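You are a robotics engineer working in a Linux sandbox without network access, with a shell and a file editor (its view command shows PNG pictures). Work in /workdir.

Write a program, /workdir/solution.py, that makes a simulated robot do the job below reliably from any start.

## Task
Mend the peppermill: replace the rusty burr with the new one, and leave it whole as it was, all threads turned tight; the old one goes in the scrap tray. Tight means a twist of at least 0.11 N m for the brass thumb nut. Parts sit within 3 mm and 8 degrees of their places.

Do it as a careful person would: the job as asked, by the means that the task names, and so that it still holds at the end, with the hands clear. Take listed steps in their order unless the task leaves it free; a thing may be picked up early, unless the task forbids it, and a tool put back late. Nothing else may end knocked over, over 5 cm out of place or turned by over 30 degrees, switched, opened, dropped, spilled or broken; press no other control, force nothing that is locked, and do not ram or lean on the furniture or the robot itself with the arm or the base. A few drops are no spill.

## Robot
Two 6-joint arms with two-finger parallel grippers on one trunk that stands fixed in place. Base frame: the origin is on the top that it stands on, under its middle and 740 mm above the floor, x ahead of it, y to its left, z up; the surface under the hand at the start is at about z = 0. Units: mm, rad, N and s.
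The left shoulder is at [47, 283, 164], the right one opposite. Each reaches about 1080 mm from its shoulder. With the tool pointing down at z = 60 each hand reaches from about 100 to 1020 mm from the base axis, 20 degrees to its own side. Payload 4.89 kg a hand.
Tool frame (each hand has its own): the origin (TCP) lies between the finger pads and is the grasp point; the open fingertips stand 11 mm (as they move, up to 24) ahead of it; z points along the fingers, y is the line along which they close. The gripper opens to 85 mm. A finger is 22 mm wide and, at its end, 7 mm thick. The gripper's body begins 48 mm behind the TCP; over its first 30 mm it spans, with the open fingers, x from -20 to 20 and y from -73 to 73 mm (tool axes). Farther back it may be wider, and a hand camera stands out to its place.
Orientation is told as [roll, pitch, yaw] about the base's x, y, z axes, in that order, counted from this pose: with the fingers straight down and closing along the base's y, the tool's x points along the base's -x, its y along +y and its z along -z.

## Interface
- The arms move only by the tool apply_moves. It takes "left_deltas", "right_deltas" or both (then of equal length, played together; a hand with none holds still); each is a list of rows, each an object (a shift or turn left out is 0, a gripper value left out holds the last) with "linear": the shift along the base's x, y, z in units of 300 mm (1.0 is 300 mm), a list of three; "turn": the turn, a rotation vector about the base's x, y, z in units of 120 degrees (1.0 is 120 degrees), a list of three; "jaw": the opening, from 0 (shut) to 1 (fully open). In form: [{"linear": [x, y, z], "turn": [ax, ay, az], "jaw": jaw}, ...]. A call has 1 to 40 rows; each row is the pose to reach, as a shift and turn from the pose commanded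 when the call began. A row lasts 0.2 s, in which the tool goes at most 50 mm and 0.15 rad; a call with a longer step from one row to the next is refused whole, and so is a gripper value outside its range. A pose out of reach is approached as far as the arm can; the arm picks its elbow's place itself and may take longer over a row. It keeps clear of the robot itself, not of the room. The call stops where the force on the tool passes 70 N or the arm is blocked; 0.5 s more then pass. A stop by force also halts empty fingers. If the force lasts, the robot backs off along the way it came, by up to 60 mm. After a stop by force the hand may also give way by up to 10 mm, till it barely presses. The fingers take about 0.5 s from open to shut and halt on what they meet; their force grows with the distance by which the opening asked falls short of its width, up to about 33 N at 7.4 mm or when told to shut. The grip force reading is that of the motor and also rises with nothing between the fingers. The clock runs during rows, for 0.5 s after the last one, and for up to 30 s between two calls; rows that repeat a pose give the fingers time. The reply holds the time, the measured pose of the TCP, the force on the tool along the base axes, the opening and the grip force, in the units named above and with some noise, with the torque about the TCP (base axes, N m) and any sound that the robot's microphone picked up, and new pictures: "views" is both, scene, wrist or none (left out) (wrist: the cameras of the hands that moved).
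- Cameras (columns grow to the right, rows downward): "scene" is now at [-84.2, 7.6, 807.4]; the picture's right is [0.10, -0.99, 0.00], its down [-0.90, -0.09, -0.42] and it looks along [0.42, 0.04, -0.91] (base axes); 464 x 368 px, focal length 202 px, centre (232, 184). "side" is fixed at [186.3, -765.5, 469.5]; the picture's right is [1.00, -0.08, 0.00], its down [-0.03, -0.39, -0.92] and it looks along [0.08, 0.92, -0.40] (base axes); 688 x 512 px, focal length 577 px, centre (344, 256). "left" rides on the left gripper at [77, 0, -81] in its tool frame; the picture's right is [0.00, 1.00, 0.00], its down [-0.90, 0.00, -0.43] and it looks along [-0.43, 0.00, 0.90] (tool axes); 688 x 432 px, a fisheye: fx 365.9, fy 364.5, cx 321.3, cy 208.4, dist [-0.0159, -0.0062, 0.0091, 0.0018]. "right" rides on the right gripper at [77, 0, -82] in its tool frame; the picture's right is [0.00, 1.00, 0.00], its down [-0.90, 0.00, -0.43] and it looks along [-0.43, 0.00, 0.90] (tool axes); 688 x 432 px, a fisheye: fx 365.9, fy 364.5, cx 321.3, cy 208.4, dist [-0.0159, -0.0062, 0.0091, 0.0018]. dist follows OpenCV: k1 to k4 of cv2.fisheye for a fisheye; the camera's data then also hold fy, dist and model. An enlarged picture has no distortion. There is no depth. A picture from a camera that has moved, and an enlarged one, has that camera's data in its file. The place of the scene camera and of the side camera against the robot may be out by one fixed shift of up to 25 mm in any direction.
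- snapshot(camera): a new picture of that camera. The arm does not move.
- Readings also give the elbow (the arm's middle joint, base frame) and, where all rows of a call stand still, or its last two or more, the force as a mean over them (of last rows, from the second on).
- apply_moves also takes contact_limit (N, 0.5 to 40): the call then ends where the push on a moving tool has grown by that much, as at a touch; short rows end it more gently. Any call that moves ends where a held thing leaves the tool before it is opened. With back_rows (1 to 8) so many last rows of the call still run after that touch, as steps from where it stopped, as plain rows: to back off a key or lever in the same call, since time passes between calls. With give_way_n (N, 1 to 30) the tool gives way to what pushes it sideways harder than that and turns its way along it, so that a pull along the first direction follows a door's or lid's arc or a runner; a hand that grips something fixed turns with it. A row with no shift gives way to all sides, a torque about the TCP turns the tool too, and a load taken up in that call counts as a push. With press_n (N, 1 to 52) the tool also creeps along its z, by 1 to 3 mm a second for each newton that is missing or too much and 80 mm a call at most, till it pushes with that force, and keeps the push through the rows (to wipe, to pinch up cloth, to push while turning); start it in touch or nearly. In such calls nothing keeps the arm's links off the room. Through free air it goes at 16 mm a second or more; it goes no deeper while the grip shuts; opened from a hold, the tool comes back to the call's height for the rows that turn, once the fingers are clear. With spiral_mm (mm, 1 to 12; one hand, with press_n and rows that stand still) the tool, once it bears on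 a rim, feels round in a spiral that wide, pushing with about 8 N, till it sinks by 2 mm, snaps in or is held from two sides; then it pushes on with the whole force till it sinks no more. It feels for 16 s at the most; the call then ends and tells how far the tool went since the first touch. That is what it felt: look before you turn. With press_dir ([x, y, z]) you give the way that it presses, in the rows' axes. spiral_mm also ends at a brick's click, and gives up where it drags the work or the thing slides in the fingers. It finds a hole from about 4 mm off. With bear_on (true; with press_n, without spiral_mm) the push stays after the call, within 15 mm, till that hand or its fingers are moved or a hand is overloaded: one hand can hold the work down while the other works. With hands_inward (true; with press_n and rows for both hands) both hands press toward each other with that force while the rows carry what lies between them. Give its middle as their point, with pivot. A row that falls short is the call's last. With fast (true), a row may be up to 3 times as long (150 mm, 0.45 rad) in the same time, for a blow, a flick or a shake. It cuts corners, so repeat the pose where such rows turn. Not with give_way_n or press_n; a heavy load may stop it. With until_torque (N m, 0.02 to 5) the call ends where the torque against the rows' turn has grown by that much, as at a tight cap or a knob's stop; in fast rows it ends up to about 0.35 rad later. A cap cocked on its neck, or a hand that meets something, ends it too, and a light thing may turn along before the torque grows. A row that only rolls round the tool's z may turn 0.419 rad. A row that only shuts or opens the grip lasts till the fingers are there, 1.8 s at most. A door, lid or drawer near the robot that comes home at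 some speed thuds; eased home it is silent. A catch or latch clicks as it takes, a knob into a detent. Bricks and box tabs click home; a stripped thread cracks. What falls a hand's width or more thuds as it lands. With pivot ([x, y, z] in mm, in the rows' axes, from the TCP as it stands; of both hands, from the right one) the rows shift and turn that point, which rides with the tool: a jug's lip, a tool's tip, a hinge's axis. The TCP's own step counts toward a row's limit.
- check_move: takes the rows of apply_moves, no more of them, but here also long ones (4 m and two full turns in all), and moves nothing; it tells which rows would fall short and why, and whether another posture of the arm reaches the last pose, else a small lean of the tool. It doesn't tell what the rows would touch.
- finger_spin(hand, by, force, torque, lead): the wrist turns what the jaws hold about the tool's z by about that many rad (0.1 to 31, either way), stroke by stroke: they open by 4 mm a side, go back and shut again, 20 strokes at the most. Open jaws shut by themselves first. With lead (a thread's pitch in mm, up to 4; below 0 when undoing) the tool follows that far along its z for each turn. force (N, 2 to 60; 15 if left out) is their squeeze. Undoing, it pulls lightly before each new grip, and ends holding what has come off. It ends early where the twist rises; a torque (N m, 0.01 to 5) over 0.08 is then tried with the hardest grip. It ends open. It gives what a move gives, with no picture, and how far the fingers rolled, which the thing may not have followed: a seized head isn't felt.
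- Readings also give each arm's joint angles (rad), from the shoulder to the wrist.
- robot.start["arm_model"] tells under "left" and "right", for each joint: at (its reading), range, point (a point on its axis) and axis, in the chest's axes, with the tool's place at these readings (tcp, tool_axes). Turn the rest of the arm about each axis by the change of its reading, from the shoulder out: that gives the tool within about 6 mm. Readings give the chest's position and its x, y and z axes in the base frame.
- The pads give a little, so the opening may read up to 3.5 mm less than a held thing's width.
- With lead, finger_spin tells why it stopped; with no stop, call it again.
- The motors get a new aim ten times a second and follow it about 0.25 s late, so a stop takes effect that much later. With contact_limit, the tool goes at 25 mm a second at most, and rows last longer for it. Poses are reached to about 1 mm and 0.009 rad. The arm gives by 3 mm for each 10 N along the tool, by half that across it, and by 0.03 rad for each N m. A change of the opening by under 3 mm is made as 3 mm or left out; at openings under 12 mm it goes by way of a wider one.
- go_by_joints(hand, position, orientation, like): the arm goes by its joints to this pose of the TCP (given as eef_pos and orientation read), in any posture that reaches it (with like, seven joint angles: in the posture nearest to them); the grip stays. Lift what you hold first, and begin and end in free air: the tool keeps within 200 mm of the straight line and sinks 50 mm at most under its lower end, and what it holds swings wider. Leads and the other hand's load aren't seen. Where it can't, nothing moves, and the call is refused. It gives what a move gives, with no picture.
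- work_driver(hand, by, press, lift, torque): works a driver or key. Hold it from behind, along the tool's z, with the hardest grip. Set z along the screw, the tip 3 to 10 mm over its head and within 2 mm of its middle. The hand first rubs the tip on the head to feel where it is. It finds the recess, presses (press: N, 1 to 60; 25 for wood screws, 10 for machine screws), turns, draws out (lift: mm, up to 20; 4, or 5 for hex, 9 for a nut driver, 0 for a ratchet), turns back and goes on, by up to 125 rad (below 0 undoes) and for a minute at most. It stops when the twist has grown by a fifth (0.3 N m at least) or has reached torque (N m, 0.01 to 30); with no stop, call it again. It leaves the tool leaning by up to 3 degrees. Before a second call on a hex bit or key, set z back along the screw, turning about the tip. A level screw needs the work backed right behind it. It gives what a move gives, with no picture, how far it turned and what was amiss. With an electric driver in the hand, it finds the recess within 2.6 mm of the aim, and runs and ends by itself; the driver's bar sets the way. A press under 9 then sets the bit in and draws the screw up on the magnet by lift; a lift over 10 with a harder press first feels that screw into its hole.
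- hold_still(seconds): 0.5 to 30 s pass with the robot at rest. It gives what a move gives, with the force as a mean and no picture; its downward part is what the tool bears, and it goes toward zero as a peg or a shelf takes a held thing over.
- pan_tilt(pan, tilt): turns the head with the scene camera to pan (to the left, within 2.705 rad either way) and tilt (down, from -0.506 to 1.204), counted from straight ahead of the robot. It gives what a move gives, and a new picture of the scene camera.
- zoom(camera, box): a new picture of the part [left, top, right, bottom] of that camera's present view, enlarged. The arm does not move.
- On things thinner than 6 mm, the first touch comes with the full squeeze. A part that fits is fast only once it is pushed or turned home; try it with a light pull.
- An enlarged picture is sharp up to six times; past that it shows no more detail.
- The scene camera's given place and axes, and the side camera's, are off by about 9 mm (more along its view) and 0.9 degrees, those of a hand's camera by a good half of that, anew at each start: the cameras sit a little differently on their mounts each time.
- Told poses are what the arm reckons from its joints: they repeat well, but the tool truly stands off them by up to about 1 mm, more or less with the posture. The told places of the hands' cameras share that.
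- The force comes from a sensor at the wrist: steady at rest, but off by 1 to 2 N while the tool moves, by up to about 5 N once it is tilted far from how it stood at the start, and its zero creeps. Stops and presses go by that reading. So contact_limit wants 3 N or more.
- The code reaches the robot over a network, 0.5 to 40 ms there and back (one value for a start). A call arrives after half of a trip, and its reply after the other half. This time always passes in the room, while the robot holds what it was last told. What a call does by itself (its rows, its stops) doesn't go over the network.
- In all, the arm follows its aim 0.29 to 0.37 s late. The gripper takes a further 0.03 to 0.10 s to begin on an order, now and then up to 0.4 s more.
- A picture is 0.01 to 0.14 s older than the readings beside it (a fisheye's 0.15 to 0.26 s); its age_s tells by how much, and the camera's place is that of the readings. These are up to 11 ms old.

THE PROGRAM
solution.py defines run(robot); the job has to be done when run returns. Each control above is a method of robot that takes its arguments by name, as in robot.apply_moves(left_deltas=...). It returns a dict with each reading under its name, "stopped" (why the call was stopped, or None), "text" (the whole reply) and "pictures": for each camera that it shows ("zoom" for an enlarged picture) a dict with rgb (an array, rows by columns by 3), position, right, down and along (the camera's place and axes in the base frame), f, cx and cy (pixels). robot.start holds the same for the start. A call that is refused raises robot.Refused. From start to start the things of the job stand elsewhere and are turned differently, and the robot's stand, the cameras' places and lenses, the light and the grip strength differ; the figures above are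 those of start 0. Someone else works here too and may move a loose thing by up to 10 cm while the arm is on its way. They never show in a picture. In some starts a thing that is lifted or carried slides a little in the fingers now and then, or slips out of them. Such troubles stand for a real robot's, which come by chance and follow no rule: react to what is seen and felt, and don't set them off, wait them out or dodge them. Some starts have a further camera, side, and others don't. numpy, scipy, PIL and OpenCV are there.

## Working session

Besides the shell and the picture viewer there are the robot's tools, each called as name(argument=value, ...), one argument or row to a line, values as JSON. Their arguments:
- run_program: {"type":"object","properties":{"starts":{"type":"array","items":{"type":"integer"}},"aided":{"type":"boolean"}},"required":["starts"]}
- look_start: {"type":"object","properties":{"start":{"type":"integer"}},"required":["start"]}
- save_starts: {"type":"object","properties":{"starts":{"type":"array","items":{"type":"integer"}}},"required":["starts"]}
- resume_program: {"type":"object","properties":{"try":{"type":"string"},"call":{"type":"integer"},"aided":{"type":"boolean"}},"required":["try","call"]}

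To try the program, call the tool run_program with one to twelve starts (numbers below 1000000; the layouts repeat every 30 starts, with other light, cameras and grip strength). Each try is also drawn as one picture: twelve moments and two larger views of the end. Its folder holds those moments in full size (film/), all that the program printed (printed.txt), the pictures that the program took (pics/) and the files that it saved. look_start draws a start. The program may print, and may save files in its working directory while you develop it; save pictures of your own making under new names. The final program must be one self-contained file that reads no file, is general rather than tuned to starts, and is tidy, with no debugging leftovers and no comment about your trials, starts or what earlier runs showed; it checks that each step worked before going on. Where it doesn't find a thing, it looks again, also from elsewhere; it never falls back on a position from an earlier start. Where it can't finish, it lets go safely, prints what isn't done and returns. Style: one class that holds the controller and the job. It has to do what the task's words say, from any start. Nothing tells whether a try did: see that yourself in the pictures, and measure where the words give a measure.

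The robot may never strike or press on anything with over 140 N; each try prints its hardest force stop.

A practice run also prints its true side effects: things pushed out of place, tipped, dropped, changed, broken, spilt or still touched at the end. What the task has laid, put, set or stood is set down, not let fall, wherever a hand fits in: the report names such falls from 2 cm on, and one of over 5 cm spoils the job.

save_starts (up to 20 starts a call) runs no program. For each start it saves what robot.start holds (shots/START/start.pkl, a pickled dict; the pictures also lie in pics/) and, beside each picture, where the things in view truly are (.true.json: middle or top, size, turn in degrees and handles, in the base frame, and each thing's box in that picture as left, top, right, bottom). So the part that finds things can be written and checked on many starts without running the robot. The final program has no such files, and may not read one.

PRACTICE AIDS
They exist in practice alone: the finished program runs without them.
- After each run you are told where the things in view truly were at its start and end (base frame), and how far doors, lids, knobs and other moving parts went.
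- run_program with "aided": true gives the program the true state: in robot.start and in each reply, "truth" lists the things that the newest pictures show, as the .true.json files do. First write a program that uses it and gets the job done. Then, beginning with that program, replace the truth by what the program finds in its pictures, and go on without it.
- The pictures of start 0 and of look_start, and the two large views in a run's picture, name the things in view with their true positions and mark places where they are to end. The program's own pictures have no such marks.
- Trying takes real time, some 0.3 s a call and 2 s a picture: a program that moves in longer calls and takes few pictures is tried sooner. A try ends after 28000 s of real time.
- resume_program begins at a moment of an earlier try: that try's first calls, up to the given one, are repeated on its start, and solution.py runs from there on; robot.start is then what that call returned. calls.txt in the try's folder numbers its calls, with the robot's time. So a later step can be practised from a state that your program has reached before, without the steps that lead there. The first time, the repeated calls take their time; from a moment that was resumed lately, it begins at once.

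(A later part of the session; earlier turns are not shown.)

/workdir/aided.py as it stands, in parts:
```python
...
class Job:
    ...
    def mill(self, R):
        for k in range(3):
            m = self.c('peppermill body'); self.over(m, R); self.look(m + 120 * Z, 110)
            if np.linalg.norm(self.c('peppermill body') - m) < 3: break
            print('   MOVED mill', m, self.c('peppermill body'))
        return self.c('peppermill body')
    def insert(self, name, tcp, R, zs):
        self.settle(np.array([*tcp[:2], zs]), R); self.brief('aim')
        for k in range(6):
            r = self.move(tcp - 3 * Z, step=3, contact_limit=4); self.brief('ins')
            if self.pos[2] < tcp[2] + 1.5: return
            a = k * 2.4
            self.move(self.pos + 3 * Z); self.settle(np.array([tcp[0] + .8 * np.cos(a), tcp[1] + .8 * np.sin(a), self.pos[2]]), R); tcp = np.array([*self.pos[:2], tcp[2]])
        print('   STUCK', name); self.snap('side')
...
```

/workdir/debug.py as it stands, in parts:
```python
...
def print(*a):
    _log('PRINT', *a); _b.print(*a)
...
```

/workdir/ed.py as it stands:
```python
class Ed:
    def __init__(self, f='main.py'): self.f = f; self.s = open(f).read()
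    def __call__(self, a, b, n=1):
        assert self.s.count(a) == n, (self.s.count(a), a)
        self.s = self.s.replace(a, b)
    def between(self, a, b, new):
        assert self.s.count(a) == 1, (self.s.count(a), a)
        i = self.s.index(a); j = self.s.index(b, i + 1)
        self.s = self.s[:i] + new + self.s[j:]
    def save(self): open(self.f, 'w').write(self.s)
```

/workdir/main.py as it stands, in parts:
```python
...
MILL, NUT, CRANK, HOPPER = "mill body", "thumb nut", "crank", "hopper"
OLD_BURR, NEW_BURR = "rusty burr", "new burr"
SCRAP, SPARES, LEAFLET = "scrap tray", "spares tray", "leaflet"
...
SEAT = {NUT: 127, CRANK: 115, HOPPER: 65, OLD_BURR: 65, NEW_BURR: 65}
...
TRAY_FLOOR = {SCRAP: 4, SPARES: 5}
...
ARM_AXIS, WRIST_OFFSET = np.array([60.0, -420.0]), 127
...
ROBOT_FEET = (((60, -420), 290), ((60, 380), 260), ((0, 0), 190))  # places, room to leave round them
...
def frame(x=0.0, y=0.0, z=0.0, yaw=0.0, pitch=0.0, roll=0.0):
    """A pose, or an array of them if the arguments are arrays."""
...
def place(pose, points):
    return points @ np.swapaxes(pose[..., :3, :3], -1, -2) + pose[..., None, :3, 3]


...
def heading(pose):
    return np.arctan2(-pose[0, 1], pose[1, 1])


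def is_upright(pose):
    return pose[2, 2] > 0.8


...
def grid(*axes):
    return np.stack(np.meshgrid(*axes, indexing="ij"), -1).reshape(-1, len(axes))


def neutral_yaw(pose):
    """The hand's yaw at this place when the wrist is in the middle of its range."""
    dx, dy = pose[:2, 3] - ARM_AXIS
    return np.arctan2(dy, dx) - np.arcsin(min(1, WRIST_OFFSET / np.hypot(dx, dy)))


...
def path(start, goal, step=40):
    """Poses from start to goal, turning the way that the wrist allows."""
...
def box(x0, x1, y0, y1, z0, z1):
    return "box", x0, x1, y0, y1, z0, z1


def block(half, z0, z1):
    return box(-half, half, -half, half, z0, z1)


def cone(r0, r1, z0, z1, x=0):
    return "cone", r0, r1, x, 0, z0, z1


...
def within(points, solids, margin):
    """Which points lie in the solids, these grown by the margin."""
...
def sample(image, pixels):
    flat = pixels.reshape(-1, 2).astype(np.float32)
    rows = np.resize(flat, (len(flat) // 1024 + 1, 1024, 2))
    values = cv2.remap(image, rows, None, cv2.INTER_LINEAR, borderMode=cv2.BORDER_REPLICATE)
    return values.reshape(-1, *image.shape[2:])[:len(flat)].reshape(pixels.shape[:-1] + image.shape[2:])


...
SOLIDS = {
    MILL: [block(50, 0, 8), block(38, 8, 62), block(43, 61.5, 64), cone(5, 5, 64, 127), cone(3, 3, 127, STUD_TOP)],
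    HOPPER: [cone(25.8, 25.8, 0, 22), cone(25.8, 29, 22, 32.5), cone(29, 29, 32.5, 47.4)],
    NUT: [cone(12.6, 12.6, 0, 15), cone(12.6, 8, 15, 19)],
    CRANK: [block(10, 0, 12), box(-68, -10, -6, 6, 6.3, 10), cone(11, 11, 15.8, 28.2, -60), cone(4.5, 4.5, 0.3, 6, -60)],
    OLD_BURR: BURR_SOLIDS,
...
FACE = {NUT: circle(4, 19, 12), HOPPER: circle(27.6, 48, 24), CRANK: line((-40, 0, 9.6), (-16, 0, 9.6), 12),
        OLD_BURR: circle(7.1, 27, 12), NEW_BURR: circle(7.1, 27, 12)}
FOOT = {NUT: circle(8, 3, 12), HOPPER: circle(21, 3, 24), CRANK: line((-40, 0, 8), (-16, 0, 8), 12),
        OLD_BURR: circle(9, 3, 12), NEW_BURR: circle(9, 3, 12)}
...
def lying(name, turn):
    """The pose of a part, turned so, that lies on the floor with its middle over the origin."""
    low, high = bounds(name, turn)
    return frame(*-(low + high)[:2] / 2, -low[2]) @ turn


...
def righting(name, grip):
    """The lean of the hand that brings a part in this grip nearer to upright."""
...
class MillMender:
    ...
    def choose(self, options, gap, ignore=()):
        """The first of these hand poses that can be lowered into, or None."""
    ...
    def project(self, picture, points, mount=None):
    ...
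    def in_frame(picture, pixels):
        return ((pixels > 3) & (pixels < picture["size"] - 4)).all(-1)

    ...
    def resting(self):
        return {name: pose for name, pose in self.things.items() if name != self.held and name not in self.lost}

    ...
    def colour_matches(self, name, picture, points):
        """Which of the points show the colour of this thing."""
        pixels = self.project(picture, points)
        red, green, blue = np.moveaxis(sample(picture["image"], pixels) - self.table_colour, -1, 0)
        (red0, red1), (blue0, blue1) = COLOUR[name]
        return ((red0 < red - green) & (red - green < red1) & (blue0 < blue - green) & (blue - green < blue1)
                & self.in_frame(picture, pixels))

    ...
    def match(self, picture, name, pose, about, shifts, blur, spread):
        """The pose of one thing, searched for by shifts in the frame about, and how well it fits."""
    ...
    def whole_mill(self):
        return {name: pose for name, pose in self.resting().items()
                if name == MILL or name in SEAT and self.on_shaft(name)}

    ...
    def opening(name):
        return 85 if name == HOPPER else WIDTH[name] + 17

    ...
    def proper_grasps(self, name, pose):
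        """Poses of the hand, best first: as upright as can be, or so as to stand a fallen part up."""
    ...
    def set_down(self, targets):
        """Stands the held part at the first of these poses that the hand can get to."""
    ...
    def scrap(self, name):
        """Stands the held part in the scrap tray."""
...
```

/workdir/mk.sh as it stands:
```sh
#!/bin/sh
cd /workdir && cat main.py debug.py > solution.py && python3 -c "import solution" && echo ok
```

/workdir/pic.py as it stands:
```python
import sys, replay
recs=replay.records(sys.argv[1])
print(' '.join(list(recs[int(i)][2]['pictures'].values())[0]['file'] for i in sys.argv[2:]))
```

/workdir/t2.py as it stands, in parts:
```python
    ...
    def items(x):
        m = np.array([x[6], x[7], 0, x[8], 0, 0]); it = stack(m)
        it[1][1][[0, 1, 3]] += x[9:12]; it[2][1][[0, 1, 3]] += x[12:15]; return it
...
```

```bash
cd /workdir && cat > /tmp/e.py <<'EOF'
import sys; sys.path.insert(0, '/workdir')
from ed import Ed
rep = Ed()
rep('''        face = place(pose, (FACE if is_upright(pose) else FOOT)[name][:, :3])
        return quality > 0.42 and self.colour_matches(name, picture, face).mean() > 0.4
''', '''        """A close fit will do, except for the burrs, which differ only in colour."""
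        if quality > 0.72 and name not in (OLD_BURR, NEW_BURR):
            return True
        face = place(pose, (FACE if is_upright(pose) else FOOT)[name][:, :3])
        return quality > 0.42 and self.colour_matches(name, picture, face).mean() > 0.4
''')
rep('cells + [0, 0, 4]), SOLIDS[other], 2)]', 'cells + [0, 0, 4]), SOLIDS[other], 10 if other in SEAT else 2)]')
rep('return frame(roll=0.9)', 'return frame(roll=1.0)')
rep.between('    def park(self, name):', '    def scrap(self, name):', '''    def free_spots(self, enough):
        """Places on the bare table, best first: with up to so much room round them, and near the mill."""
        cells = grid(np.arange(110, 520, 10), np.arange(-420, 330, 10), [2])
        room = np.full(len(cells), float(enough))
        for name, pose in self.resting().items():
            for margin in range(enough + 30, -10, -5):
                near = within(place(inv(pose), cells), SOLIDS[name], margin)
                room[near] = np.minimum(room[near], margin - 25 * (name == MILL))
        for middle, radius in ROBOT_FEET:
            room = np.minimum(room, norm(cells[:, :2] - middle, axis=1) - radius)
        bare = np.zeros(len(cells), bool)
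        for picture in self.overview:
            pixels = self.project(picture, cells)
            shade = sample(picture["image"], pixels) - self.table_colour
            bare |= self.in_frame(picture, pixels) & (np.ptp(shade, axis=1) < 0.25) & (shade[:, 1] > -0.7)
        merit = 8 * room - norm(cells[:, :2] - self.things[MILL][:2, 3], axis=1) - 1000 * ~bare
        return frame(*cells[np.argsort(-merit)[:120:6], :2].T)

    def ways_to_put(self, name, spot):
        """Turns for the held part: upright if it can be, else with its top toward the arm for the next grasp."""
        if is_upright(self.grip):
            return frame(yaw=heading(self.things[MILL]) + np.array([0, -0.8, 0.8]))
        yaws = neutral_yaw(spot) + np.array([0, -1.2, 1.2, -2.3, 2.3])
        turns = frame(yaw=yaws) @ righting(name, self.grip) @ self.grip
        if is_upright(turns[0]):
            return turns
        return sorted(turns, key=lambda turn: turn[:2, 2] @ (spot[:2, 3] - ARM_AXIS))[:3]

    def park(self, name):
        """Puts the held part down on a free spot of the table."""
        spots = self.free_spots(85 if is_upright(self.grip) else 140)
        self.set_down([spot @ lying(name, turn) for spot in spots for turn in self.ways_to_put(name, spot)])

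''')
rep('ROBOT_FEET = (((60, -420), 290), ((60, 380), 260), ((0, 0), 190))  # places, room to leave round them',
    'ROBOT_FEET = (((60, -420), 210), ((60, 380), 180), ((0, 0), 110))  # places, and radii out of reach')
rep.save()
EOF
python3 /tmp/e.py && ./mk.sh && python3 -c "import solution"
```

```text
ok
```

run_program(
  starts=[2,19,4,24,25,3],
  aided=true,
)

```text
start 2: the program ran to its end; ended at 590 s after 403 calls; force stops 0; side effects: none; picture: runs/032_start2/film.png
truly, at the start (base frame, mm): peppermill body middle [302.0, -63.0, 69.0], turned -67.0 degrees; new burr middle [186.0, -277.0, 19.0], turned -96.0 degrees; brass hopper middle [302.0, -63.0, 89.0], turned -67.0 degrees; mill crank middle [314.0, -91.0, 130.0], turned -67.0 degrees; brass thumb nut middle [302.0, -63.0, 137.0], turned -67.0 degrees; rusty burr middle [302.0, -63.0, 79.0], turned -67.0 degrees; mill scrap top [284.0, 282.0, 4.0], turned -98.0 degrees; peppermill leaflet middle [480.0, 50.0, 133.0], turned -90.0 degrees
truly, at the end (base frame, mm): peppermill body middle [303.0, -62.0, 69.0], turned -67.0 degrees; new burr middle [302.0, -62.0, 79.0], turned -67.0 degrees; brass hopper middle [303.0, -62.0, 89.0], turned -67.0 degrees; mill crank middle [315.0, -90.0, 130.0], turned -67.0 degrees; brass thumb nut middle [303.0, -62.0, 136.0], turned -38.0 degrees; rusty burr middle [285.0, 281.0, 18.0], turned -78.0 degrees; mill scrap top [284.0, 282.0, 4.0], turned -98.0 degrees; peppermill leaflet middle [480.0, 50.0, 133.0], turned -90.0 degrees; blue spares tray middle [186.0, -277.0, 6.0], turned -96.0 degrees
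the thumb nut slipped out of the fingers; trying again
The mill is mended.

start 19: the program ran to its end; ended at 621 s after 445 calls; force stops 0; side effects: none; picture: runs/032_start19/film.png
truly, at the start (base frame, mm): peppermill body middle [152.0, 67.0, 69.0], turned -60.0 degrees; new burr middle [206.0, -333.0, 19.0], turned -63.0 degrees; brass hopper middle [152.0, 67.0, 89.0], turned -60.0 degrees; mill crank middle [167.0, 41.0, 130.0], turned -60.0 degrees; brass thumb nut middle [152.0, 67.0, 137.0], turned -60.0 degrees; rusty burr middle [152.0, 67.0, 79.0], turned -60.0 degrees; mill scrap top [176.0, 282.0, 4.0], turned -121.0 degrees; peppermill leaflet middle [452.0, -42.0, 133.0], turned -93.0 degrees
truly, at the end (base frame, mm): peppermill body middle [152.0, 67.0, 69.0], turned -59.0 degrees; new burr middle [152.0, 67.0, 79.0], turned -59.0 degrees; brass hopper middle [152.0, 67.0, 89.0], turned -59.0 degrees; mill crank middle [167.0, 41.0, 130.0], turned -60.0 degrees; brass thumb nut middle [152.0, 67.0, 136.0], turned -87.0 degrees; rusty burr middle [199.0, 282.0, 18.0], turned -46.0 degrees; mill scrap top [176.0, 282.0, 4.0], turned -121.0 degrees; scrap tray middle [176.0, 282.0, 11.0], turned -121.0 degrees; peppermill leaflet middle [452.0, -42.0, 133.0], turned -93.0 degrees
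the thumb nut slipped out of the fingers; trying again
The mill is mended.

start 4: the program ran to its end; ended at 586 s after 377 calls; force stops 0; side effects: none; picture: runs/032_start4/film.png
truly, at the start (base frame, mm): peppermill body middle [362.0, -202.0, 69.0], turned -114.0 degrees; new burr middle [302.0, -407.0, 19.0], turned -102.0 degrees; brass hopper middle [362.0, -202.0, 89.0], turned -114.0 degrees; mill crank middle [349.0, -230.0, 130.0], turned -114.0 degrees; brass thumb nut middle [362.0, -202.0, 137.0], turned -114.0 degrees; rusty burr middle [362.0, -202.0, 79.0], turned -114.0 degrees; mill scrap top [364.0, 186.0, 4.0], turned -62.0 degrees; peppermill leaflet middle [567.0, -105.0, 133.0], turned -90.0 degrees; blue spares tray middle [302.0, -407.0, 6.0], turned -102.0 degrees; scrap tray middle [364.0, 186.0, 11.0], turned -62.0 degrees
truly, at the end (base frame, mm): peppermill body middle [362.0, -203.0, 69.0], turned -114.0 degrees; new burr middle [362.0, -203.0, 79.0], turned -114.0 degrees; brass hopper middle [362.0, -202.0, 89.0], turned -114.0 degrees; mill crank middle [350.0, -230.0, 130.0], turned -115.0 degrees; brass thumb nut middle [362.0, -203.0, 136.0], turned -112.0 degrees; rusty burr middle [363.0, 186.0, 18.0], turned -82.0 degrees; mill scrap top [364.0, 186.0, 4.0], turned -62.0 degrees; peppermill leaflet middle [567.0, -105.0, 133.0], turned -90.0 degrees; blue spares tray middle [303.0, -407.0, 6.0], turned -102.0 degrees
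The mill is mended.

start 24: the program ran to its end; ended at 726 s after 514 calls; force stops 0; side effects: none; picture: runs/032_start24/film.png
truly, at the start (base frame, mm): peppermill body middle [217.0, -21.0, 69.0], turned -85.0 degrees; new burr middle [233.0, -274.0, 19.0], turned -84.0 degrees; brass hopper middle [217.0, -21.0, 89.0], turned -85.0 degrees; mill crank middle [219.0, -52.0, 130.0], turned -85.0 degrees; brass thumb nut middle [217.0, -21.0, 137.0], turned -85.0 degrees; rusty burr middle [217.0, -21.0, 79.0], turned -85.0 degrees; mill scrap top [193.0, 261.0, 4.0], turned -107.0 degrees; peppermill leaflet middle [464.0, 2.0, 133.0], turned -94.0 degrees; blue spares tray middle [233.0, -274.0, 6.0], turned -84.0 degrees
truly, at the end (base frame, mm): peppermill body middle [215.0, -22.0, 69.0], turned -85.0 degrees; new burr middle [215.0, -22.0, 79.0], turned -86.0 degrees; brass hopper middle [215.0, -22.0, 89.0], turned -85.0 degrees; mill crank middle [217.0, -52.0, 130.0], turned -86.0 degrees; brass thumb nut middle [215.0, -22.0, 136.0], turned -82.0 degrees; rusty burr middle [205.0, 262.0, 18.0], turned -49.0 degrees; mill scrap top [193.0, 261.0, 4.0], turned -107.0 degrees; peppermill leaflet middle [464.0, 2.0, 133.0], turned -94.0 degrees; blue spares tray middle [233.0, -274.0, 6.0], turned -84.0 degrees; scrap tray middle [193.0, 261.0, 11.0], turned -107.0 degrees
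the rusty burr slipped out of the fingers; trying again
the new burr slipped out of the fingers; trying again
The mill is mended.

start 25: the program ran to its end; ended at 650 s after 442 calls; force stops 0; side effects: none; picture: runs/032_start25/film.png
truly, at the start (base frame, mm): peppermill body middle [324.0, -7.0, 69.0], turned -151.0 degrees; new burr middle [190.0, -291.0, 19.0], turned -79.0 degrees; brass hopper middle [324.0, -7.0, 89.0], turned -151.0 degrees; mill crank middle [297.0, -21.0, 130.0], turned -151.0 degrees; brass thumb nut middle [324.0, -7.0, 137.0], turned -151.0 degrees; rusty burr middle [324.0, -7.0, 79.0], turned -151.0 degrees; mill scrap top [334.0, 287.0, 4.0], turned -77.0 degrees; peppermill leaflet middle [533.0, 44.0, 133.0], turned -89.0 degrees; scrap tray middle [334.0, 287.0, 11.0], turned -77.0 degrees
truly, at the end (base frame, mm): peppermill body middle [324.0, -7.0, 69.0], turned -152.0 degrees; new burr middle [324.0, -7.0, 79.0], turned -152.0 degrees; brass hopper middle [324.0, -7.0, 89.0], turned -151.0 degrees; mill crank middle [297.0, -20.0, 130.0], turned -155.0 degrees; brass thumb nut middle [324.0, -7.0, 136.0], turned 157.0 degrees; rusty burr middle [335.0, 288.0, 18.0], turned -77.0 degrees; mill scrap top [334.0, 287.0, 4.0], turned -77.0 degrees; peppermill leaflet middle [533.0, 44.0, 133.0], turned -89.0 degrees; scrap tray middle [334.0, 287.0, 11.0], turned -77.0 degrees
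the hopper slipped out of the fingers; trying again
the thumb nut is not where it was; trying again
The mill is mended.

start 3: the program ran to its end; ended at 685 s after 455 calls; force stops 0; side effects: none; picture: runs/032_start3/film.png
truly, at the start (base frame, mm): peppermill body middle [233.0, -52.0, 69.0], turned -124.0 degrees; new burr middle [142.0, -248.0, 19.0], turned -80.0 degrees; brass hopper middle [233.0, -52.0, 89.0], turned -124.0 degrees; mill crank middle [217.0, -77.0, 130.0], turned -124.0 degrees; brass thumb nut middle [233.0, -52.0, 137.0], turned -124.0 degrees; rusty burr middle [233.0, -52.0, 79.0], turned -124.0 degrees; mill scrap top [218.0, 284.0, 4.0], turned -119.0 degrees; peppermill leaflet middle [454.0, 140.0, 133.0], turned -84.0 degrees
truly, at the end (base frame, mm): peppermill body middle [234.0, -52.0, 69.0], turned -124.0 degrees; new burr middle [233.0, -52.0, 79.0], turned -124.0 degrees; brass hopper middle [233.0, -52.0, 89.0], turned -124.0 degrees; mill crank middle [217.0, -77.0, 130.0], turned -124.0 degrees; brass thumb nut middle [234.0, -52.0, 136.0], turned -160.0 degrees; rusty burr middle [217.0, 285.0, 18.0], turned -77.0 degrees; mill scrap top [218.0, 284.0, 4.0], turned -119.0 degrees; peppermill leaflet middle [454.0, 140.0, 133.0], turned -84.0 degrees; blue spares tray middle [142.0, -248.0, 6.0], turned -80.0 degrees
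the crank is not where it was; trying again
The mill is mended.
```

```bash
cd /workdir && python3 slips.py 032 | cut -c1-170; python3 summ.py 032 | cut -c1-200 | head -40; awk 'length > 120 {print FILENAME": "FNR": "length}' main.py | wc -l; wc -l main.py
```

```text
032_start19 83 thumb nut hand [152, 67, 194] mill [152, 67] | [152, 67, 147] tilt 0 -> [152, 67, 143] tilt 0
032_start2 292 thumb nut hand [159, -130, 208] mill [303, -62] | [160, -130, 50] tilt 0 -> [161, -128, 10] tilt 0
032_start24 145 rusty burr hand [216, -23, 139] mill [216, -22] | [217, -22, 79] tilt 0 -> [216, -22, 79] tilt 0
032_start24 212 new burr hand [232, -271, 76] mill [216, -22] | [233, -274, 19] tilt 0 -> [235, -274, 19] tilt 0
032_start25 131 hopper hand [324, -8, 181] mill [324, -7] | [324, -7, 89] tilt 0 -> [324, -6, 95] tilt 4
2 ok calls 403 clock 590.3 cal ['0.734'] spirals 1 torque ['0.220'] ['#292 the thumb nut slipped out of the fingers']
3 ok calls 455 clock 684.5 cal ['0.683'] spirals 1 torque ['0.230'] ['#253 the crank is not where it was']
4 ok calls 377 clock 586.3 cal ['0.732'] spirals 1 torque ['0.290'] []
19 ok calls 445 clock 621.0 cal ['0.636'] spirals 2 torque ['0.300'] ['#83 the thumb nut slipped out of the fingers']
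24 ok calls 514 clock 726.1 cal ['0.660'] spirals 2 torque ['0.260'] ['#145 the rusty burr slipped out of the fingers', '#212 the new burr slipped out of the fingers']
25 ok calls 442 clock 649.5 cal ['0.720'] spirals 1 torque ['0.220'] ['#131 the hopper slipped out of the fingers', '#324 the thumb nut is not where it was']
6
1277 main.py
```

```bash
cd /workdir && awk 'length > 118 {print FNR": "$0}' main.py; python3 -m pyflakes main.py 2>&1 | head; grep -n "facing\|TIGHT_ENOUGH\|RING_TOP" main.py | cut -c1-100
```

```text
251:     CRANK: [block(10, 0, 12), box(-68, -10, -6, 6, 6.3, 10), cone(11, 11, 15.8, 28.2, -60), cone(4.5, 4.5, 0.3, 6, -60)],
260: # Points that show a part's colour when it stands and when it has fallen, and the bounds of its red and blue against the table's (log ratios to green).
768:             pose, quality = self.match(picture, MILL, mill, mill, shifts, 0.7 * step, (reach, reach, 0.2, turn, 1e-5, 1e-5))
835:         busy = cv2.GaussianBlur(norm(cv2.morphologyEx(picture["image"], cv2.MORPH_GRADIENT, np.ones((3, 3))), axis=2), (0, 0), 5)
914:         hand = self.choose(self.proper_grasps(name, pose), self.opening(name), self.whole_mill() if on_shaft else [name])
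1048:         self.set_down([frame(x + dx, y, TRAY_FLOOR[SCRAP], yaw) for dx in (0, 12, 24) for yaw in (1.8, 2.35, 1.05, 3, 0)])
python3.13: No module named pyflakes
28:RING_TOP, STUD_TOP, NUT_LOOSE, PITCH = 70.5, 137, 133, 1.0
31:TIGHT_AIM, TIGHT_ENOUGH = 0.22, 0.15  # N m; the job asks for 0.11
86:def facing(pose, other):
222:                square(50.3, 0.5, 14, BOTTOM), circle(26.6, RING_TOP, 48), circle(31.1, RING_TOP
1089:        self.let_go(RING_TOP)
1214:                if foot < SEAT[NUT] + 1 and twist >= TIGHT_ENOUGH:
1242:        self.things[NEW_BURR] = raised(facing(spares, self.things[MILL]), TRAY_FLOOR[SPARES])
```

```bash
cd /workdir && cat > /tmp/e.py <<'EOF'
import sys; sys.path.insert(0, '/workdir')
from ed import Ed
rep = Ed()
rep('''    CRANK: [block(10, 0, 12), box(-68, -10, -6, 6, 6.3, 10), cone(11, 11, 15.8, 28.2, -60), cone(4.5, 4.5, 0.3, 6, -60)],
''', '''    CRANK: [block(10, 0, 12), box(-68, -10, -6, 6, 6.3, 10),
            cone(11, 11, 15.8, 28.2, -60), cone(4.5, 4.5, 0.3, 6, -60)],
''')
rep('''# Points that show a part's colour when it stands and when it has fallen, and the bounds of its red and blue against the table's (log ratios to green).
''', '''# Points that show a part's colour when it stands and when it has fallen.
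''')
rep('''BRASS = (-0.15''', '''# The bounds of a thing's red and blue, as log ratios to its green, less those of the table.
BRASS = (-0.15''')
rep('''            pose, quality = self.match(picture, MILL, mill, mill, shifts, 0.7 * step, (reach, reach, 0.2, turn, 1e-5, 1e-5))
''', '''            spread = (reach, reach, 0.2, turn, 1e-5, 1e-5)
            pose, quality = self.match(picture, MILL, mill, mill, shifts, 0.7 * step, spread)
''')
rep('''        busy = cv2.GaussianBlur(norm(cv2.morphologyEx(picture["image"], cv2.MORPH_GRADIENT, np.ones((3, 3))), axis=2), (0, 0), 5)
''', '''        contrast = norm(cv2.morphologyEx(picture["image"], cv2.MORPH_GRADIENT, np.ones((3, 3))), axis=2)
        busy = cv2.GaussianBlur(contrast, (0, 0), 5)
''')
rep('''        hand = self.choose(self.proper_grasps(name, pose), self.opening(name), self.whole_mill() if on_shaft else [name])
''', '''        touched = self.whole_mill() if on_shaft else [name]
        hand = self.choose(self.proper_grasps(name, pose), self.opening(name), touched)
''')
rep('''        self.set_down([frame(x + dx, y, TRAY_FLOOR[SCRAP], yaw) for dx in (0, 12, 24) for yaw in (1.8, 2.35, 1.05, 3, 0)])
''', '''        self.set_down([frame(x + further, y, TRAY_FLOOR[SCRAP], yaw)
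                       for further in (0, 12, 24) for yaw in (1.8, 2.35, 1.05, 3, 0)])
''')
rep('''        """Looks from above for a part anywhere around this place."""''', '''        """Looks from above for a part lying any way up around this place; it must fit better than needed."""''')
rep.save()
EOF
python3 /tmp/e.py && ./mk.sh; python3 - <<'EOF'
import ast,re
src=open('/workdir/main.py').read(); t=ast.parse(src)
names=[n.name for n in ast.walk(t) if isinstance(n,ast.FunctionDef)]+[x.id for n in t.body if isinstance(n,ast.Assign) for tt in n.targets for x in ast.walk(tt) if isinstance(x,ast.Name)]
print([n for n in names if len(re.findall(r'\b'+n+r'\b',src))<2])
EOF
cat summ.py
```

```text
ok
['__init__']
import sys, re, glob, collections, numpy as np
q = collections.defaultdict(list)
for d in sorted(glob.glob('runs/%s_*' % sys.argv[1]), key=lambda d: int(d.split('start')[1])):
    L = [l.strip() for l in open(d + '/log.txt')]
    ev = []; n = 0; ctx = ''
    for i, l in enumerate(L):
        m = re.match(r'(?:\.|>\w+ #)(\d+)', l)
        if m: n = int(m.group(1))
        if l.startswith('PRINT') and 'mended' not in l: ev.append('#%d %s' % (n, l[6:].replace('; trying again', '')[:70]))
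        if l.startswith('>straighten') or l.startswith('>stand_up'): ev.append('#%d %s' % (n, l[:22]))
        if 'Traceback' in l: ev.append('TRACEBACK')
        if re.match(r'>(see_mill|see_on_shaft|see_resting|measure_grip)', l): ctx = l.split()[0][1:]
        m = re.match(r'match pic#(\d+) ([a-z ]+) \[.*, ([\d.]+)\]', l)
        if m: q[ctx, m.group(2)].append((float(m.group(3)), d.split('start')[1] + '#' + m.group(1)))
    sp = sum('spiral_mm' in l for l in L); tq = [l.split()[1] for l in L if l.startswith('<torque_up')]
    cal = [l.split()[-1] for l in L if l.startswith('adjust')][-1:]
    print(d.split('start')[1], 'ok' if any('mended' in l for l in L) else 'FAIL', L[-1].split(' cpu')[0][4:], 'cal', cal, 'spirals', sp, 'torque', tq, ev)
if len(sys.argv) > 2:
    for k in sorted(q):
        v = sorted(q[k]); print(k, len(v), 'med %.2f' % v[len(v) // 2][0], v[:4])
```

run_program(
  starts=[56,58,59,41,42,43,44,45,46,47,48,51],
  aided=true,
)

```text
start 56: the program ran to its end; ended at 568 s after 383 calls; force stops 0; side effects: none; picture: runs/033_start56/film.png
truly, at the start (base frame, mm): peppermill body middle [221.0, -10.0, 69.0], turned -69.0 degrees; new burr middle [272.0, -221.0, 19.0], turned -102.0 degrees; brass hopper middle [221.0, -10.0, 89.0], turned -69.0 degrees; mill crank middle [232.0, -39.0, 130.0], turned -69.0 degrees; brass thumb nut middle [221.0, -10.0, 137.0], turned -69.0 degrees; rusty burr middle [221.0, -10.0, 79.0], turned -69.0 degrees; mill scrap top [195.0, 268.0, 4.0], turned -114.0 degrees; peppermill leaflet middle [487.0, -15.0, 133.0], turned -88.0 degrees
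truly, at the end (base frame, mm): peppermill body middle [221.0, -10.0, 69.0], turned -69.0 degrees; new burr middle [221.0, -10.0, 79.0], turned -69.0 degrees; brass hopper middle [221.0, -10.0, 89.0], turned -69.0 degrees; mill crank middle [232.0, -38.0, 130.0], turned -69.0 degrees; brass thumb nut middle [221.0, -10.0, 136.0], turned -56.0 degrees; rusty burr middle [208.0, 269.0, 18.0], turned -45.0 degrees; mill scrap top [195.0, 268.0, 4.0], turned -114.0 degrees; peppermill leaflet middle [487.0, -15.0, 133.0], turned -88.0 degrees; blue spares tray middle [272.0, -221.0, 6.0], turned -102.0 degrees; scrap tray middle [195.0, 268.0, 11.0], turned -114.0 degrees
truly, parts that move: cream tart box lid flap turns from 90 (shut) to 0 (open) degrees: 0 at the start, 0 to 0 on the way, 0 at the end
The mill is mended.

start 58: the program ran to its end; ended at 604 s after 408 calls; force stops 0; side effects: none; picture: runs/033_start58/film.png
truly, at the start (base frame, mm): peppermill body middle [317.0, -179.0, 69.0], turned -93.0 degrees; new burr middle [253.0, -389.0, 19.0], turned -114.0 degrees; brass hopper middle [317.0, -179.0, 89.0], turned -93.0 degrees; mill crank middle [315.0, -210.0, 130.0], turned -93.0 degrees; brass thumb nut middle [317.0, -179.0, 137.0], turned -93.0 degrees; rusty burr middle [317.0, -179.0, 79.0], turned -93.0 degrees; mill scrap top [195.0, 239.0, 4.0], turned -84.0 degrees; peppermill leaflet middle [504.0, -8.0, 133.0], turned -84.0 degrees; blue spares tray middle [253.0, -389.0, 6.0], turned -114.0 degrees
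truly, at the end (base frame, mm): peppermill body middle [316.0, -178.0, 69.0], turned -93.0 degrees; new burr middle [316.0, -178.0, 79.0], turned -93.0 degrees; brass hopper middle [316.0, -179.0, 89.0], turned -93.0 degrees; mill crank middle [315.0, -208.0, 130.0], turned -93.0 degrees; brass thumb nut middle [316.0, -178.0, 136.0], turned -76.0 degrees; rusty burr middle [195.0, 238.0, 18.0], turned -46.0 degrees; mill scrap top [195.0, 239.0, 4.0], turned -84.0 degrees; peppermill leaflet middle [504.0, -8.0, 133.0], turned -84.0 degrees; blue spares tray middle [253.0, -389.0, 6.0], turned -114.0 degrees
The mill is mended.

start 59: the program ran to its end; ended at 576 s after 374 calls; force stops 0; side effects: none; picture: runs/033_start59/film.png
truly, at the start (base frame, mm): peppermill body middle [295.0, -28.0, 69.0], turned -82.0 degrees; new burr middle [234.0, -287.0, 19.0], turned -102.0 degrees; brass hopper middle [295.0, -28.0, 89.0], turned -82.0 degrees; mill crank middle [299.0, -58.0, 130.0], turned -82.0 degrees; brass thumb nut middle [295.0, -28.0, 137.0], turned -82.0 degrees; rusty burr middle [295.0, -28.0, 79.0], turned -82.0 degrees; mill scrap top [226.0, 321.0, 4.0], turned -101.0 degrees; peppermill leaflet middle [514.0, -96.0, 133.0], turned -87.0 degrees
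truly, at the end (base frame, mm): peppermill body middle [295.0, -28.0, 69.0], turned -82.0 degrees; new burr middle [295.0, -28.0, 79.0], turned -82.0 degrees; brass hopper middle [295.0, -28.0, 89.0], turned -82.0 degrees; mill crank middle [299.0, -58.0, 130.0], turned -82.0 degrees; brass thumb nut middle [295.0, -28.0, 136.0], turned -75.0 degrees; rusty burr middle [227.0, 321.0, 18.0], turned -77.0 degrees; mill scrap top [226.0, 321.0, 4.0], turned -101.0 degrees; peppermill leaflet middle [514.0, -96.0, 133.0], turned -87.0 degrees; blue spares tray middle [234.0, -287.0, 6.0], turned -102.0 degrees
The mill is mended.

start 41: the program ran to its end; ended at 696 s after 445 calls; force stops 0; side effects: none; picture: runs/033_start41/film.png
truly, at the start (base frame, mm): peppermill body middle [464.0, -108.0, 69.0], turned -94.0 degrees; new burr middle [376.0, -335.0, 19.0], turned -64.0 degrees; brass hopper middle [464.0, -108.0, 89.0], turned -94.0 degrees; mill crank middle [462.0, -139.0, 130.0], turned -94.0 degrees; brass thumb nut middle [464.0, -108.0, 137.0], turned -94.0 degrees; rusty burr middle [464.0, -108.0, 79.0], turned -94.0 degrees; mill scrap top [423.0, 323.0, 4.0], turned -51.0 degrees; peppermill leaflet middle [630.0, 0.0, 133.0], turned -90.0 degrees; blue spares tray middle [376.0, -335.0, 6.0], turned -64.0 degrees; scrap tray middle [423.0, 323.0, 11.0], turned -51.0 degrees
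truly, at the end (base frame, mm): peppermill body middle [463.0, -109.0, 69.0], turned -94.0 degrees; new burr middle [464.0, -109.0, 79.0], turned -99.0 degrees; brass hopper middle [464.0, -109.0, 89.0], turned -94.0 degrees; mill crank middle [462.0, -139.0, 130.0], turned -94.0 degrees; brass thumb nut middle [463.0, -109.0, 136.0], turned 147.0 degrees; rusty burr middle [423.0, 323.0, 18.0], turned -82.0 degrees; mill scrap top [423.0, 323.0, 4.0], turned -51.0 degrees; peppermill leaflet middle [630.0, 0.0, 133.0], turned -90.0 degrees; blue spares tray middle [376.0, -335.0, 6.0], turned -64.0 degrees
the thumb nut slipped out of the fingers; trying again
the thumb nut is not where it was; trying again
The mill is mended.

start 42: the program ran to its end; ended at 643 s after 422 calls; force stops 0; side effects: none; picture: runs/033_start42/film.png
truly, at the start (base frame, mm): peppermill body middle [395.0, 34.0, 69.0], turned -134.0 degrees; new burr middle [304.0, -289.0, 19.0], turned -96.0 degrees; brass hopper middle [395.0, 34.0, 89.0], turned -134.0 degrees; mill crank middle [374.0, 11.0, 130.0], turned -134.0 degrees; brass thumb nut middle [395.0, 34.0, 137.0], turned -134.0 degrees; rusty burr middle [395.0, 34.0, 79.0], turned -134.0 degrees; mill scrap top [304.0, 317.0, 4.0], turned -84.0 degrees; peppermill leaflet middle [601.0, 4.0, 133.0], turned -85.0 degrees; scrap tray middle [304.0, 317.0, 11.0], turned -84.0 degrees; blue spares tray middle [304.0, -289.0, 6.0], turned -96.0 degrees
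truly, at the end (base frame, mm): peppermill body middle [395.0, 33.0, 69.0], turned -134.0 degrees; new burr middle [395.0, 33.0, 79.0], turned -134.0 degrees; brass hopper middle [395.0, 33.0, 89.0], turned -134.0 degrees; mill crank middle [374.0, 11.0, 130.0], turned -134.0 degrees; brass thumb nut middle [395.0, 33.0, 136.0], turned 166.0 degrees; rusty burr middle [304.0, 316.0, 18.0], turned -77.0 degrees; mill scrap top [304.0, 317.0, 4.0], turned -84.0 degrees; peppermill leaflet middle [601.0, 4.0, 133.0], turned -85.0 degrees; scrap tray middle [304.0, 317.0, 11.0], turned -84.0 degrees
the thumb nut slipped out of the fingers; trying again
the thumb nut is not where it was; trying again
The mill is mended.

start 43: the program ran to its end; ended at 578 s after 383 calls; force stops 0; side effects: none; picture: runs/033_start43/film.png
truly, at the start (base frame, mm): peppermill body middle [285.0, -1.0, 69.0], turned -134.0 degrees; new burr middle [251.0, -347.0, 19.0], turned -104.0 degrees; brass hopper middle [285.0, -1.0, 89.0], turned -134.0 degrees; mill crank middle [264.0, -23.0, 130.0], turned -134.0 degrees; brass thumb nut middle [285.0, -1.0, 137.0], turned -134.0 degrees; rusty burr middle [285.0, -1.0, 79.0], turned -134.0 degrees; mill scrap top [402.0, 269.0, 4.0], turned -91.0 degrees; peppermill leaflet middle [542.0, -105.0, 133.0], turned -85.0 degrees; scrap tray middle [402.0, 269.0, 11.0], turned -91.0 degrees; blue spares tray middle [251.0, -347.0, 6.0], turned -104.0 degrees
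truly, at the end (base frame, mm): peppermill body middle [284.0, -1.0, 69.0], turned -134.0 degrees; new burr middle [284.0, -1.0, 79.0], turned -134.0 degrees; brass hopper middle [284.0, -1.0, 89.0], turned -134.0 degrees; mill crank middle [264.0, -23.0, 130.0], turned -134.0 degrees; brass thumb nut middle [284.0, -1.0, 136.0], turned 179.0 degrees; rusty burr middle [403.0, 270.0, 18.0], turned -77.0 degrees; mill scrap top [402.0, 269.0, 4.0], turned -91.0 degrees; peppermill leaflet middle [542.0, -105.0, 133.0], turned -85.0 degrees; scrap tray middle [402.0, 269.0, 11.0], turned -91.0 degrees
the thumb nut slipped out of the fingers; trying again
The mill is mended.

start 44: the program ran to its end; ended at 556 s after 361 calls; force stops 0; side effects: none; picture: runs/033_start44/film.png
truly, at the start (base frame, mm): peppermill body middle [341.0, 38.0, 69.0], turned -124.0 degrees; new burr middle [276.0, -285.0, 19.0], turned -82.0 degrees; brass hopper middle [341.0, 38.0, 89.0], turned -124.0 degrees; mill crank middle [324.0, 13.0, 130.0], turned -124.0 degrees; brass thumb nut middle [341.0, 38.0, 137.0], turned -124.0 degrees; rusty burr middle [341.0, 38.0, 79.0], turned -124.0 degrees; mill scrap top [290.0, 325.0, 4.0], turned -65.0 degrees; peppermill leaflet middle [556.0, -15.0, 133.0], turned -98.0 degrees; scrap tray middle [290.0, 325.0, 11.0], turned -65.0 degrees
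truly, at the end (base frame, mm): peppermill body middle [341.0, 38.0, 69.0], turned -124.0 degrees; new burr middle [342.0, 38.0, 79.0], turned -124.0 degrees; brass hopper middle [341.0, 38.0, 89.0], turned -124.0 degrees; mill crank middle [325.0, 13.0, 130.0], turned -125.0 degrees; brass thumb nut middle [341.0, 38.0, 136.0], turned -162.0 degrees; rusty burr middle [291.0, 325.0, 18.0], turned -77.0 degrees; mill scrap top [290.0, 325.0, 4.0], turned -65.0 degrees; peppermill leaflet middle [556.0, -15.0, 133.0], turned -98.0 degrees; scrap tray middle [290.0, 325.0, 11.0], turned -65.0 degrees
The mill is mended.

start 45: the program ran to its end; ended at 583 s after 391 calls; force stops 0; side effects: none; picture: runs/033_start45/film.png
truly, at the start (base frame, mm): peppermill body middle [227.0, 40.0, 69.0], turned -107.0 degrees; new burr middle [229.0, -313.0, 19.0], turned -70.0 degrees; brass hopper middle [227.0, 40.0, 89.0], turned -107.0 degrees; mill crank middle [218.0, 10.0, 130.0], turned -107.0 degrees; brass thumb nut middle [227.0, 40.0, 137.0], turned -107.0 degrees; rusty burr middle [227.0, 40.0, 79.0], turned -107.0 degrees; mill scrap top [221.0, 284.0, 4.0], turned -71.0 degrees; peppermill leaflet middle [506.0, 12.0, 133.0], turned -89.0 degrees
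truly, at the end (base frame, mm): peppermill body middle [229.0, 38.0, 69.0], turned -108.0 degrees; new burr middle [228.0, 38.0, 79.0], turned -108.0 degrees; brass hopper middle [229.0, 38.0, 89.0], turned -108.0 degrees; mill crank middle [220.0, 9.0, 130.0], turned -108.0 degrees; brass thumb nut middle [229.0, 38.0, 136.0], turned -136.0 degrees; rusty burr middle [222.0, 284.0, 18.0], turned -77.0 degrees; mill scrap top [221.0, 284.0, 4.0], turned -71.0 degrees; peppermill leaflet middle [506.0, 12.0, 133.0], turned -89.0 degrees; scrap tray middle [221.0, 284.0, 11.0], turned -71.0 degrees
The mill is mended.

start 46: the program ran to its end; ended at 610 s after 392 calls; force stops 0; side effects: none; picture: runs/033_start46/film.png
truly, at the start (base frame, mm): peppermill body middle [280.0, -9.0, 69.0], turned -51.0 degrees; new burr middle [380.0, -233.0, 19.0], turned -61.0 degrees; brass hopper middle [280.0, -9.0, 89.0], turned -51.0 degrees; mill crank middle [299.0, -33.0, 130.0], turned -51.0 degrees; brass thumb nut middle [280.0, -9.0, 137.0], turned -51.0 degrees; rusty burr middle [280.0, -9.0, 79.0], turned -51.0 degrees; mill scrap top [340.0, 219.0, 4.0], turned -67.0 degrees; peppermill leaflet middle [603.0, -122.0, 133.0], turned -88.0 degrees; scrap tray middle [340.0, 219.0, 11.0], turned -67.0 degrees; blue spares tray middle [380.0, -233.0, 6.0], turned -61.0 degrees
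truly, at the end (base frame, mm): peppermill body middle [280.0, -8.0, 69.0], turned -51.0 degrees; new burr middle [280.0, -9.0, 79.0], turned -52.0 degrees; brass hopper middle [280.0, -8.0, 89.0], turned -51.0 degrees; mill crank middle [299.0, -32.0, 130.0], turned -51.0 degrees; brass thumb nut middle [280.0, -8.0, 136.0], turned -16.0 degrees; rusty burr middle [341.0, 219.0, 18.0], turned -77.0 degrees; mill scrap top [340.0, 219.0, 4.0], turned -67.0 degrees; scrap tray middle [340.0, 219.0, 11.0], turned -67.0 degrees; blue spares tray middle [379.0, -233.0, 6.0], turned -61.0 degrees; peppermill leaflet middle [603.0, -122.0, 133.0], turned -88.0 degrees
The mill is mended.

start 47: the program ran to its end; ended at 594 s after 409 calls; force stops 0; side effects: none; picture: runs/033_start47/film.png
truly, at the start (base frame, mm): peppermill body middle [277.0, -77.0, 69.0], turned -83.0 degrees; new burr middle [203.0, -376.0, 19.0], turned -90.0 degrees; brass hopper middle [277.0, -77.0, 89.0], turned -83.0 degrees; mill crank middle [280.0, -107.0, 130.0], turned -83.0 degrees; brass thumb nut middle [277.0, -77.0, 137.0], turned -83.0 degrees; rusty burr middle [277.0, -77.0, 79.0], turned -83.0 degrees; mill scrap top [210.0, 242.0, 4.0], turned -113.0 degrees; peppermill leaflet middle [465.0, 6.0, 133.0], turned -94.0 degrees
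truly, at the end (base frame, mm): peppermill body middle [276.0, -77.0, 69.0], turned -83.0 degrees; new burr middle [276.0, -77.0, 79.0], turned -75.0 degrees; brass hopper middle [277.0, -77.0, 89.0], turned -83.0 degrees; mill crank middle [280.0, -107.0, 130.0], turned -83.0 degrees; brass thumb nut middle [276.0, -77.0, 136.0], turned -75.0 degrees; rusty burr middle [210.0, 242.0, 18.0], turned -70.0 degrees; mill scrap top [210.0, 242.0, 4.0], turned -113.0 degrees; peppermill leaflet middle [465.0, 6.0, 133.0], turned -94.0 degrees; blue spares tray middle [203.0, -376.0, 6.0], turned -90.0 degrees
the rusty burr slipped out of the fingers; trying again
The mill is mended.

start 48: the program ran to its end; ended at 584 s after 391 calls; force stops 0; side effects: none; picture: runs/033_start48/film.png
truly, at the start (base frame, mm): peppermill body middle [393.0, -78.0, 69.0], turned -121.0 degrees; new burr middle [336.0, -405.0, 19.0], turned -74.0 degrees; brass hopper middle [393.0, -78.0, 89.0], turned -121.0 degrees; mill crank middle [378.0, -105.0, 130.0], turned -121.0 degrees; brass thumb nut middle [393.0, -78.0, 137.0], turned -121.0 degrees; rusty burr middle [393.0, -78.0, 79.0], turned -121.0 degrees; mill scrap top [258.0, 121.0, 4.0], turned -98.0 degrees; peppermill leaflet middle [577.0, -108.0, 133.0], turned -91.0 degrees; blue spares tray middle [336.0, -405.0, 6.0], turned -74.0 degrees; scrap tray middle [258.0, 121.0, 11.0], turned -98.0 degrees
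truly, at the end (base frame, mm): peppermill body middle [394.0, -79.0, 69.0], turned -120.0 degrees; new burr middle [393.0, -79.0, 79.0], turned -128.0 degrees; brass hopper middle [394.0, -79.0, 89.0], turned -121.0 degrees; mill crank middle [378.0, -105.0, 130.0], turned -121.0 degrees; brass thumb nut middle [394.0, -79.0, 136.0], turned -140.0 degrees; rusty burr middle [258.0, 121.0, 18.0], turned -77.0 degrees; mill scrap top [258.0, 121.0, 4.0], turned -98.0 degrees; peppermill leaflet middle [577.0, -108.0, 133.0], turned -91.0 degrees; scrap tray middle [258.0, 121.0, 11.0], turned -98.0 degrees
The mill is mended.

start 51: the program ran to its end; ended at 599 s after 386 calls; force stops 0; side effects: none; picture: runs/033_start51/film.png
truly, at the start (base frame, mm): peppermill body middle [236.0, 93.0, 69.0], turned -37.0 degrees; new burr middle [251.0, -244.0, 19.0], turned -91.0 degrees; brass hopper middle [236.0, 93.0, 89.0], turned -37.0 degrees; mill crank middle [260.0, 74.0, 130.0], turned -37.0 degrees; brass thumb nut middle [236.0, 93.0, 137.0], turned -37.0 degrees; rusty burr middle [236.0, 93.0, 79.0], turned -37.0 degrees; mill scrap top [266.0, 332.0, 4.0], turned -96.0 degrees; peppermill leaflet middle [551.0, 131.0, 133.0], turned -99.0 degrees
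truly, at the end (base frame, mm): peppermill body middle [234.0, 91.0, 69.0], turned -38.0 degrees; new burr middle [234.0, 92.0, 79.0], turned -43.0 degrees; brass hopper middle [234.0, 92.0, 89.0], turned -38.0 degrees; mill crank middle [258.0, 73.0, 130.0], turned -38.0 degrees; brass thumb nut middle [234.0, 91.0, 136.0], turned -3.0 degrees; rusty burr middle [266.0, 332.0, 18.0], turned -76.0 degrees; mill scrap top [266.0, 332.0, 4.0], turned -96.0 degrees; peppermill leaflet middle [551.0, 131.0, 133.0], turned -99.0 degrees; scrap tray middle [266.0, 332.0, 11.0], turned -96.0 degrees
The mill is mended.
```

```bash
cd /workdir && python3 summ.py 033 | cut -c1-190; for s in 47 48 41 51; do echo == $s; grep "<find_tray.*spares" runs/033_start$s/log.txt | tail -1 | sed 's/.*TRUTH#[0-9]* //' | cut -c1-140;  grep "TRUTH#[0-9]* new burr" runs/033_start$s/log.txt | sed 's/^ *//; s/(.*TRUTH//; s/z \[[^]]*\]//; s/True grip//' | cut -c1-120 | head -4; done; python3 pic.py 033_start47 $(grep -o "match pic#[0-9]* new burr" runs/033_start47/log.txt | head -2 | grep -o "[0-9]*")
```

```text
41 ok calls 445 clock 695.5 cal ['0.686'] spirals 2 torque ['0.310'] ['#85 the thumb nut slipped out of the fingers', '#311 the thumb nut is not where it was']
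42 ok calls 422 clock 643.4 cal ['0.647'] spirals 0 torque ['0.260'] ['#285 the thumb nut slipped out of the fingers', '#300 the thumb nut is not where it was']
43 ok calls 383 clock 577.9 cal ['0.705'] spirals 0 torque ['0.230'] ['#85 the thumb nut slipped out of the fingers']
44 ok calls 361 clock 555.8 cal ['0.757'] spirals 0 torque ['0.240'] []
45 ok calls 391 clock 583.3 cal ['0.765'] spirals 1 torque ['0.230'] []
46 ok calls 392 clock 610.2 cal ['0.779'] spirals 3 torque ['0.220'] []
47 ok calls 409 clock 593.6 cal ['0.739'] spirals 2 torque ['0.240'] ['#148 the rusty burr slipped out of the fingers']
48 ok calls 391 clock 584.2 cal ['0.646'] spirals 1 torque ['0.310'] []
51 ok calls 386 clock 599.0 cal ['0.739'] spirals 1 torque ['0.240'] []
56 ok calls 383 clock 567.7 cal ['0.678'] spirals 0 torque ['0.240'] []
58 ok calls 408 clock 604.1 cal ['0.772'] spirals 2 torque ['0.270'] []
59 ok calls 374 clock 576.3 cal ['0.721'] spirals 1 torque ['0.260'] []
== 47
spares tray [203.0, -376.0] yaw -90.0 tilt 0 z [0.0, 12.0] | est (202.0 -377.0 0.0 | 90.0 0.0 0.0) err [-1.0, -1.0]
<locate #206 new burr [203.0, -376.0] yaw -90.0 tilt 0  | est (203.2 -376.2 5.1 | 90.0 0.0 0.0) err [0.2, -0.2]
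<locate #210 new burr [203.0, -376.0] yaw -90.0 tilt 0  | est (203.2 -376.2 5.2 | 90.0 0.0 -0.0) err [0.2, -0.2]
<measure_grip True cpu 0.1 grip #218 new burr [310.0, -52.0] yaw -79.0 tilt 0  | est (310.1 -52.3 188.8 | 96.7 0.4 0.7) 
<measure_grip True cpu 0.1 grip #222 new burr [276.0, -77.0] yaw -79.0 tilt 0  | est (276.5 -76.9 147.5 | 96.8 -0.0 0.1)
== 48
spares tray [336.0, -405.0] yaw -74.0 tilt 0 z [0.0, 12.0] | est (334.3 -404.9 0.0 | 105.9 0.0 0.0) err [-1.7, 0.1]
<locate #169 new burr [336.0, -405.0] yaw -74.0 tilt 0  | est (335.0 -404.6 5.0 | 105.9 -0.0 0.0) err [-1.0, 0.4]
<locate #174 new burr [336.0, -405.0] yaw -74.0 tilt 0  | est (334.9 -404.7 5.1 | 105.9 -0.0 0.0) err [-1.1, 0.3]
<measure_grip True cpu 0.1 grip #182 new burr [416.0, -40.0] yaw -125.0 tilt 0  | est (415.4 -40.4 191.7 | 59.5 -0.4 -0.
<measure_grip True cpu 0.1 grip #186 new burr [393.0, -78.0] yaw -125.0 tilt 0  | est (392.9 -79.2 147.1 | 59.5 0.3 0.1)
== 41
spares tray [376.0, -335.0] yaw -64.0 tilt 0 z [0.0, 12.0] | est (374.5 -336.8 0.0 | 115.6 0.0 0.0) err [-1.5, -1.8]
<locate #194 new burr [376.0, -335.0] yaw -64.0 tilt 0  | est (376.4 -335.3 5.0 | 115.6 -0.0 0.0) err [0.4, -0.3]
<locate #198 new burr [376.0, -335.0] yaw -64.0 tilt 0  | est (376.5 -335.6 5.1 | 115.6 -0.0 0.0) err [0.5, -0.6]
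<measure_grip True cpu 0.1 grip #206 new burr [467.0, -64.0] yaw -97.0 tilt 0  | est (467.5 -64.4 191.3 | 86.0 0.4 0.2) 
<measure_grip True cpu 0.1 grip #210 new burr [464.0, -108.0] yaw -97.0 tilt 1  | est (464.8 -108.8 146.8 | 86.0 -0.3 0.
== 51
spares tray [251.0, -244.0] yaw -91.0 tilt 0 z [0.0, 12.0] | est (251.0 -245.0 0.0 | 90.0 0.0 0.0) err [0.0, -1.0]
<locate #174 new burr [251.0, -244.0] yaw -91.0 tilt 0  | est (251.6 -243.6 5.1 | 90.0 -0.0 0.0) err [0.6, 0.4]
<locate #178 new burr [251.0, -244.0] yaw -91.0 tilt 0  | est (251.3 -243.7 5.2 | 90.0 -0.0 0.0) err [0.3, 0.3]
<measure_grip True cpu 0.1 grip #186 new burr [200.0, 119.0] yaw -38.0 tilt 0  | est (200.2 118.8 191.9 | 142.5 0.2 -0.3
<measure_grip True cpu 0.1 grip #190 new burr [235.0, 92.0] yaw -38.0 tilt 0  | est (235.6 91.9 147.0 | 142.5 0.3 -0.2) 
runs/033_start47/pics/241_zoom.png runs/033_start47/pics/245_zoom.png
```

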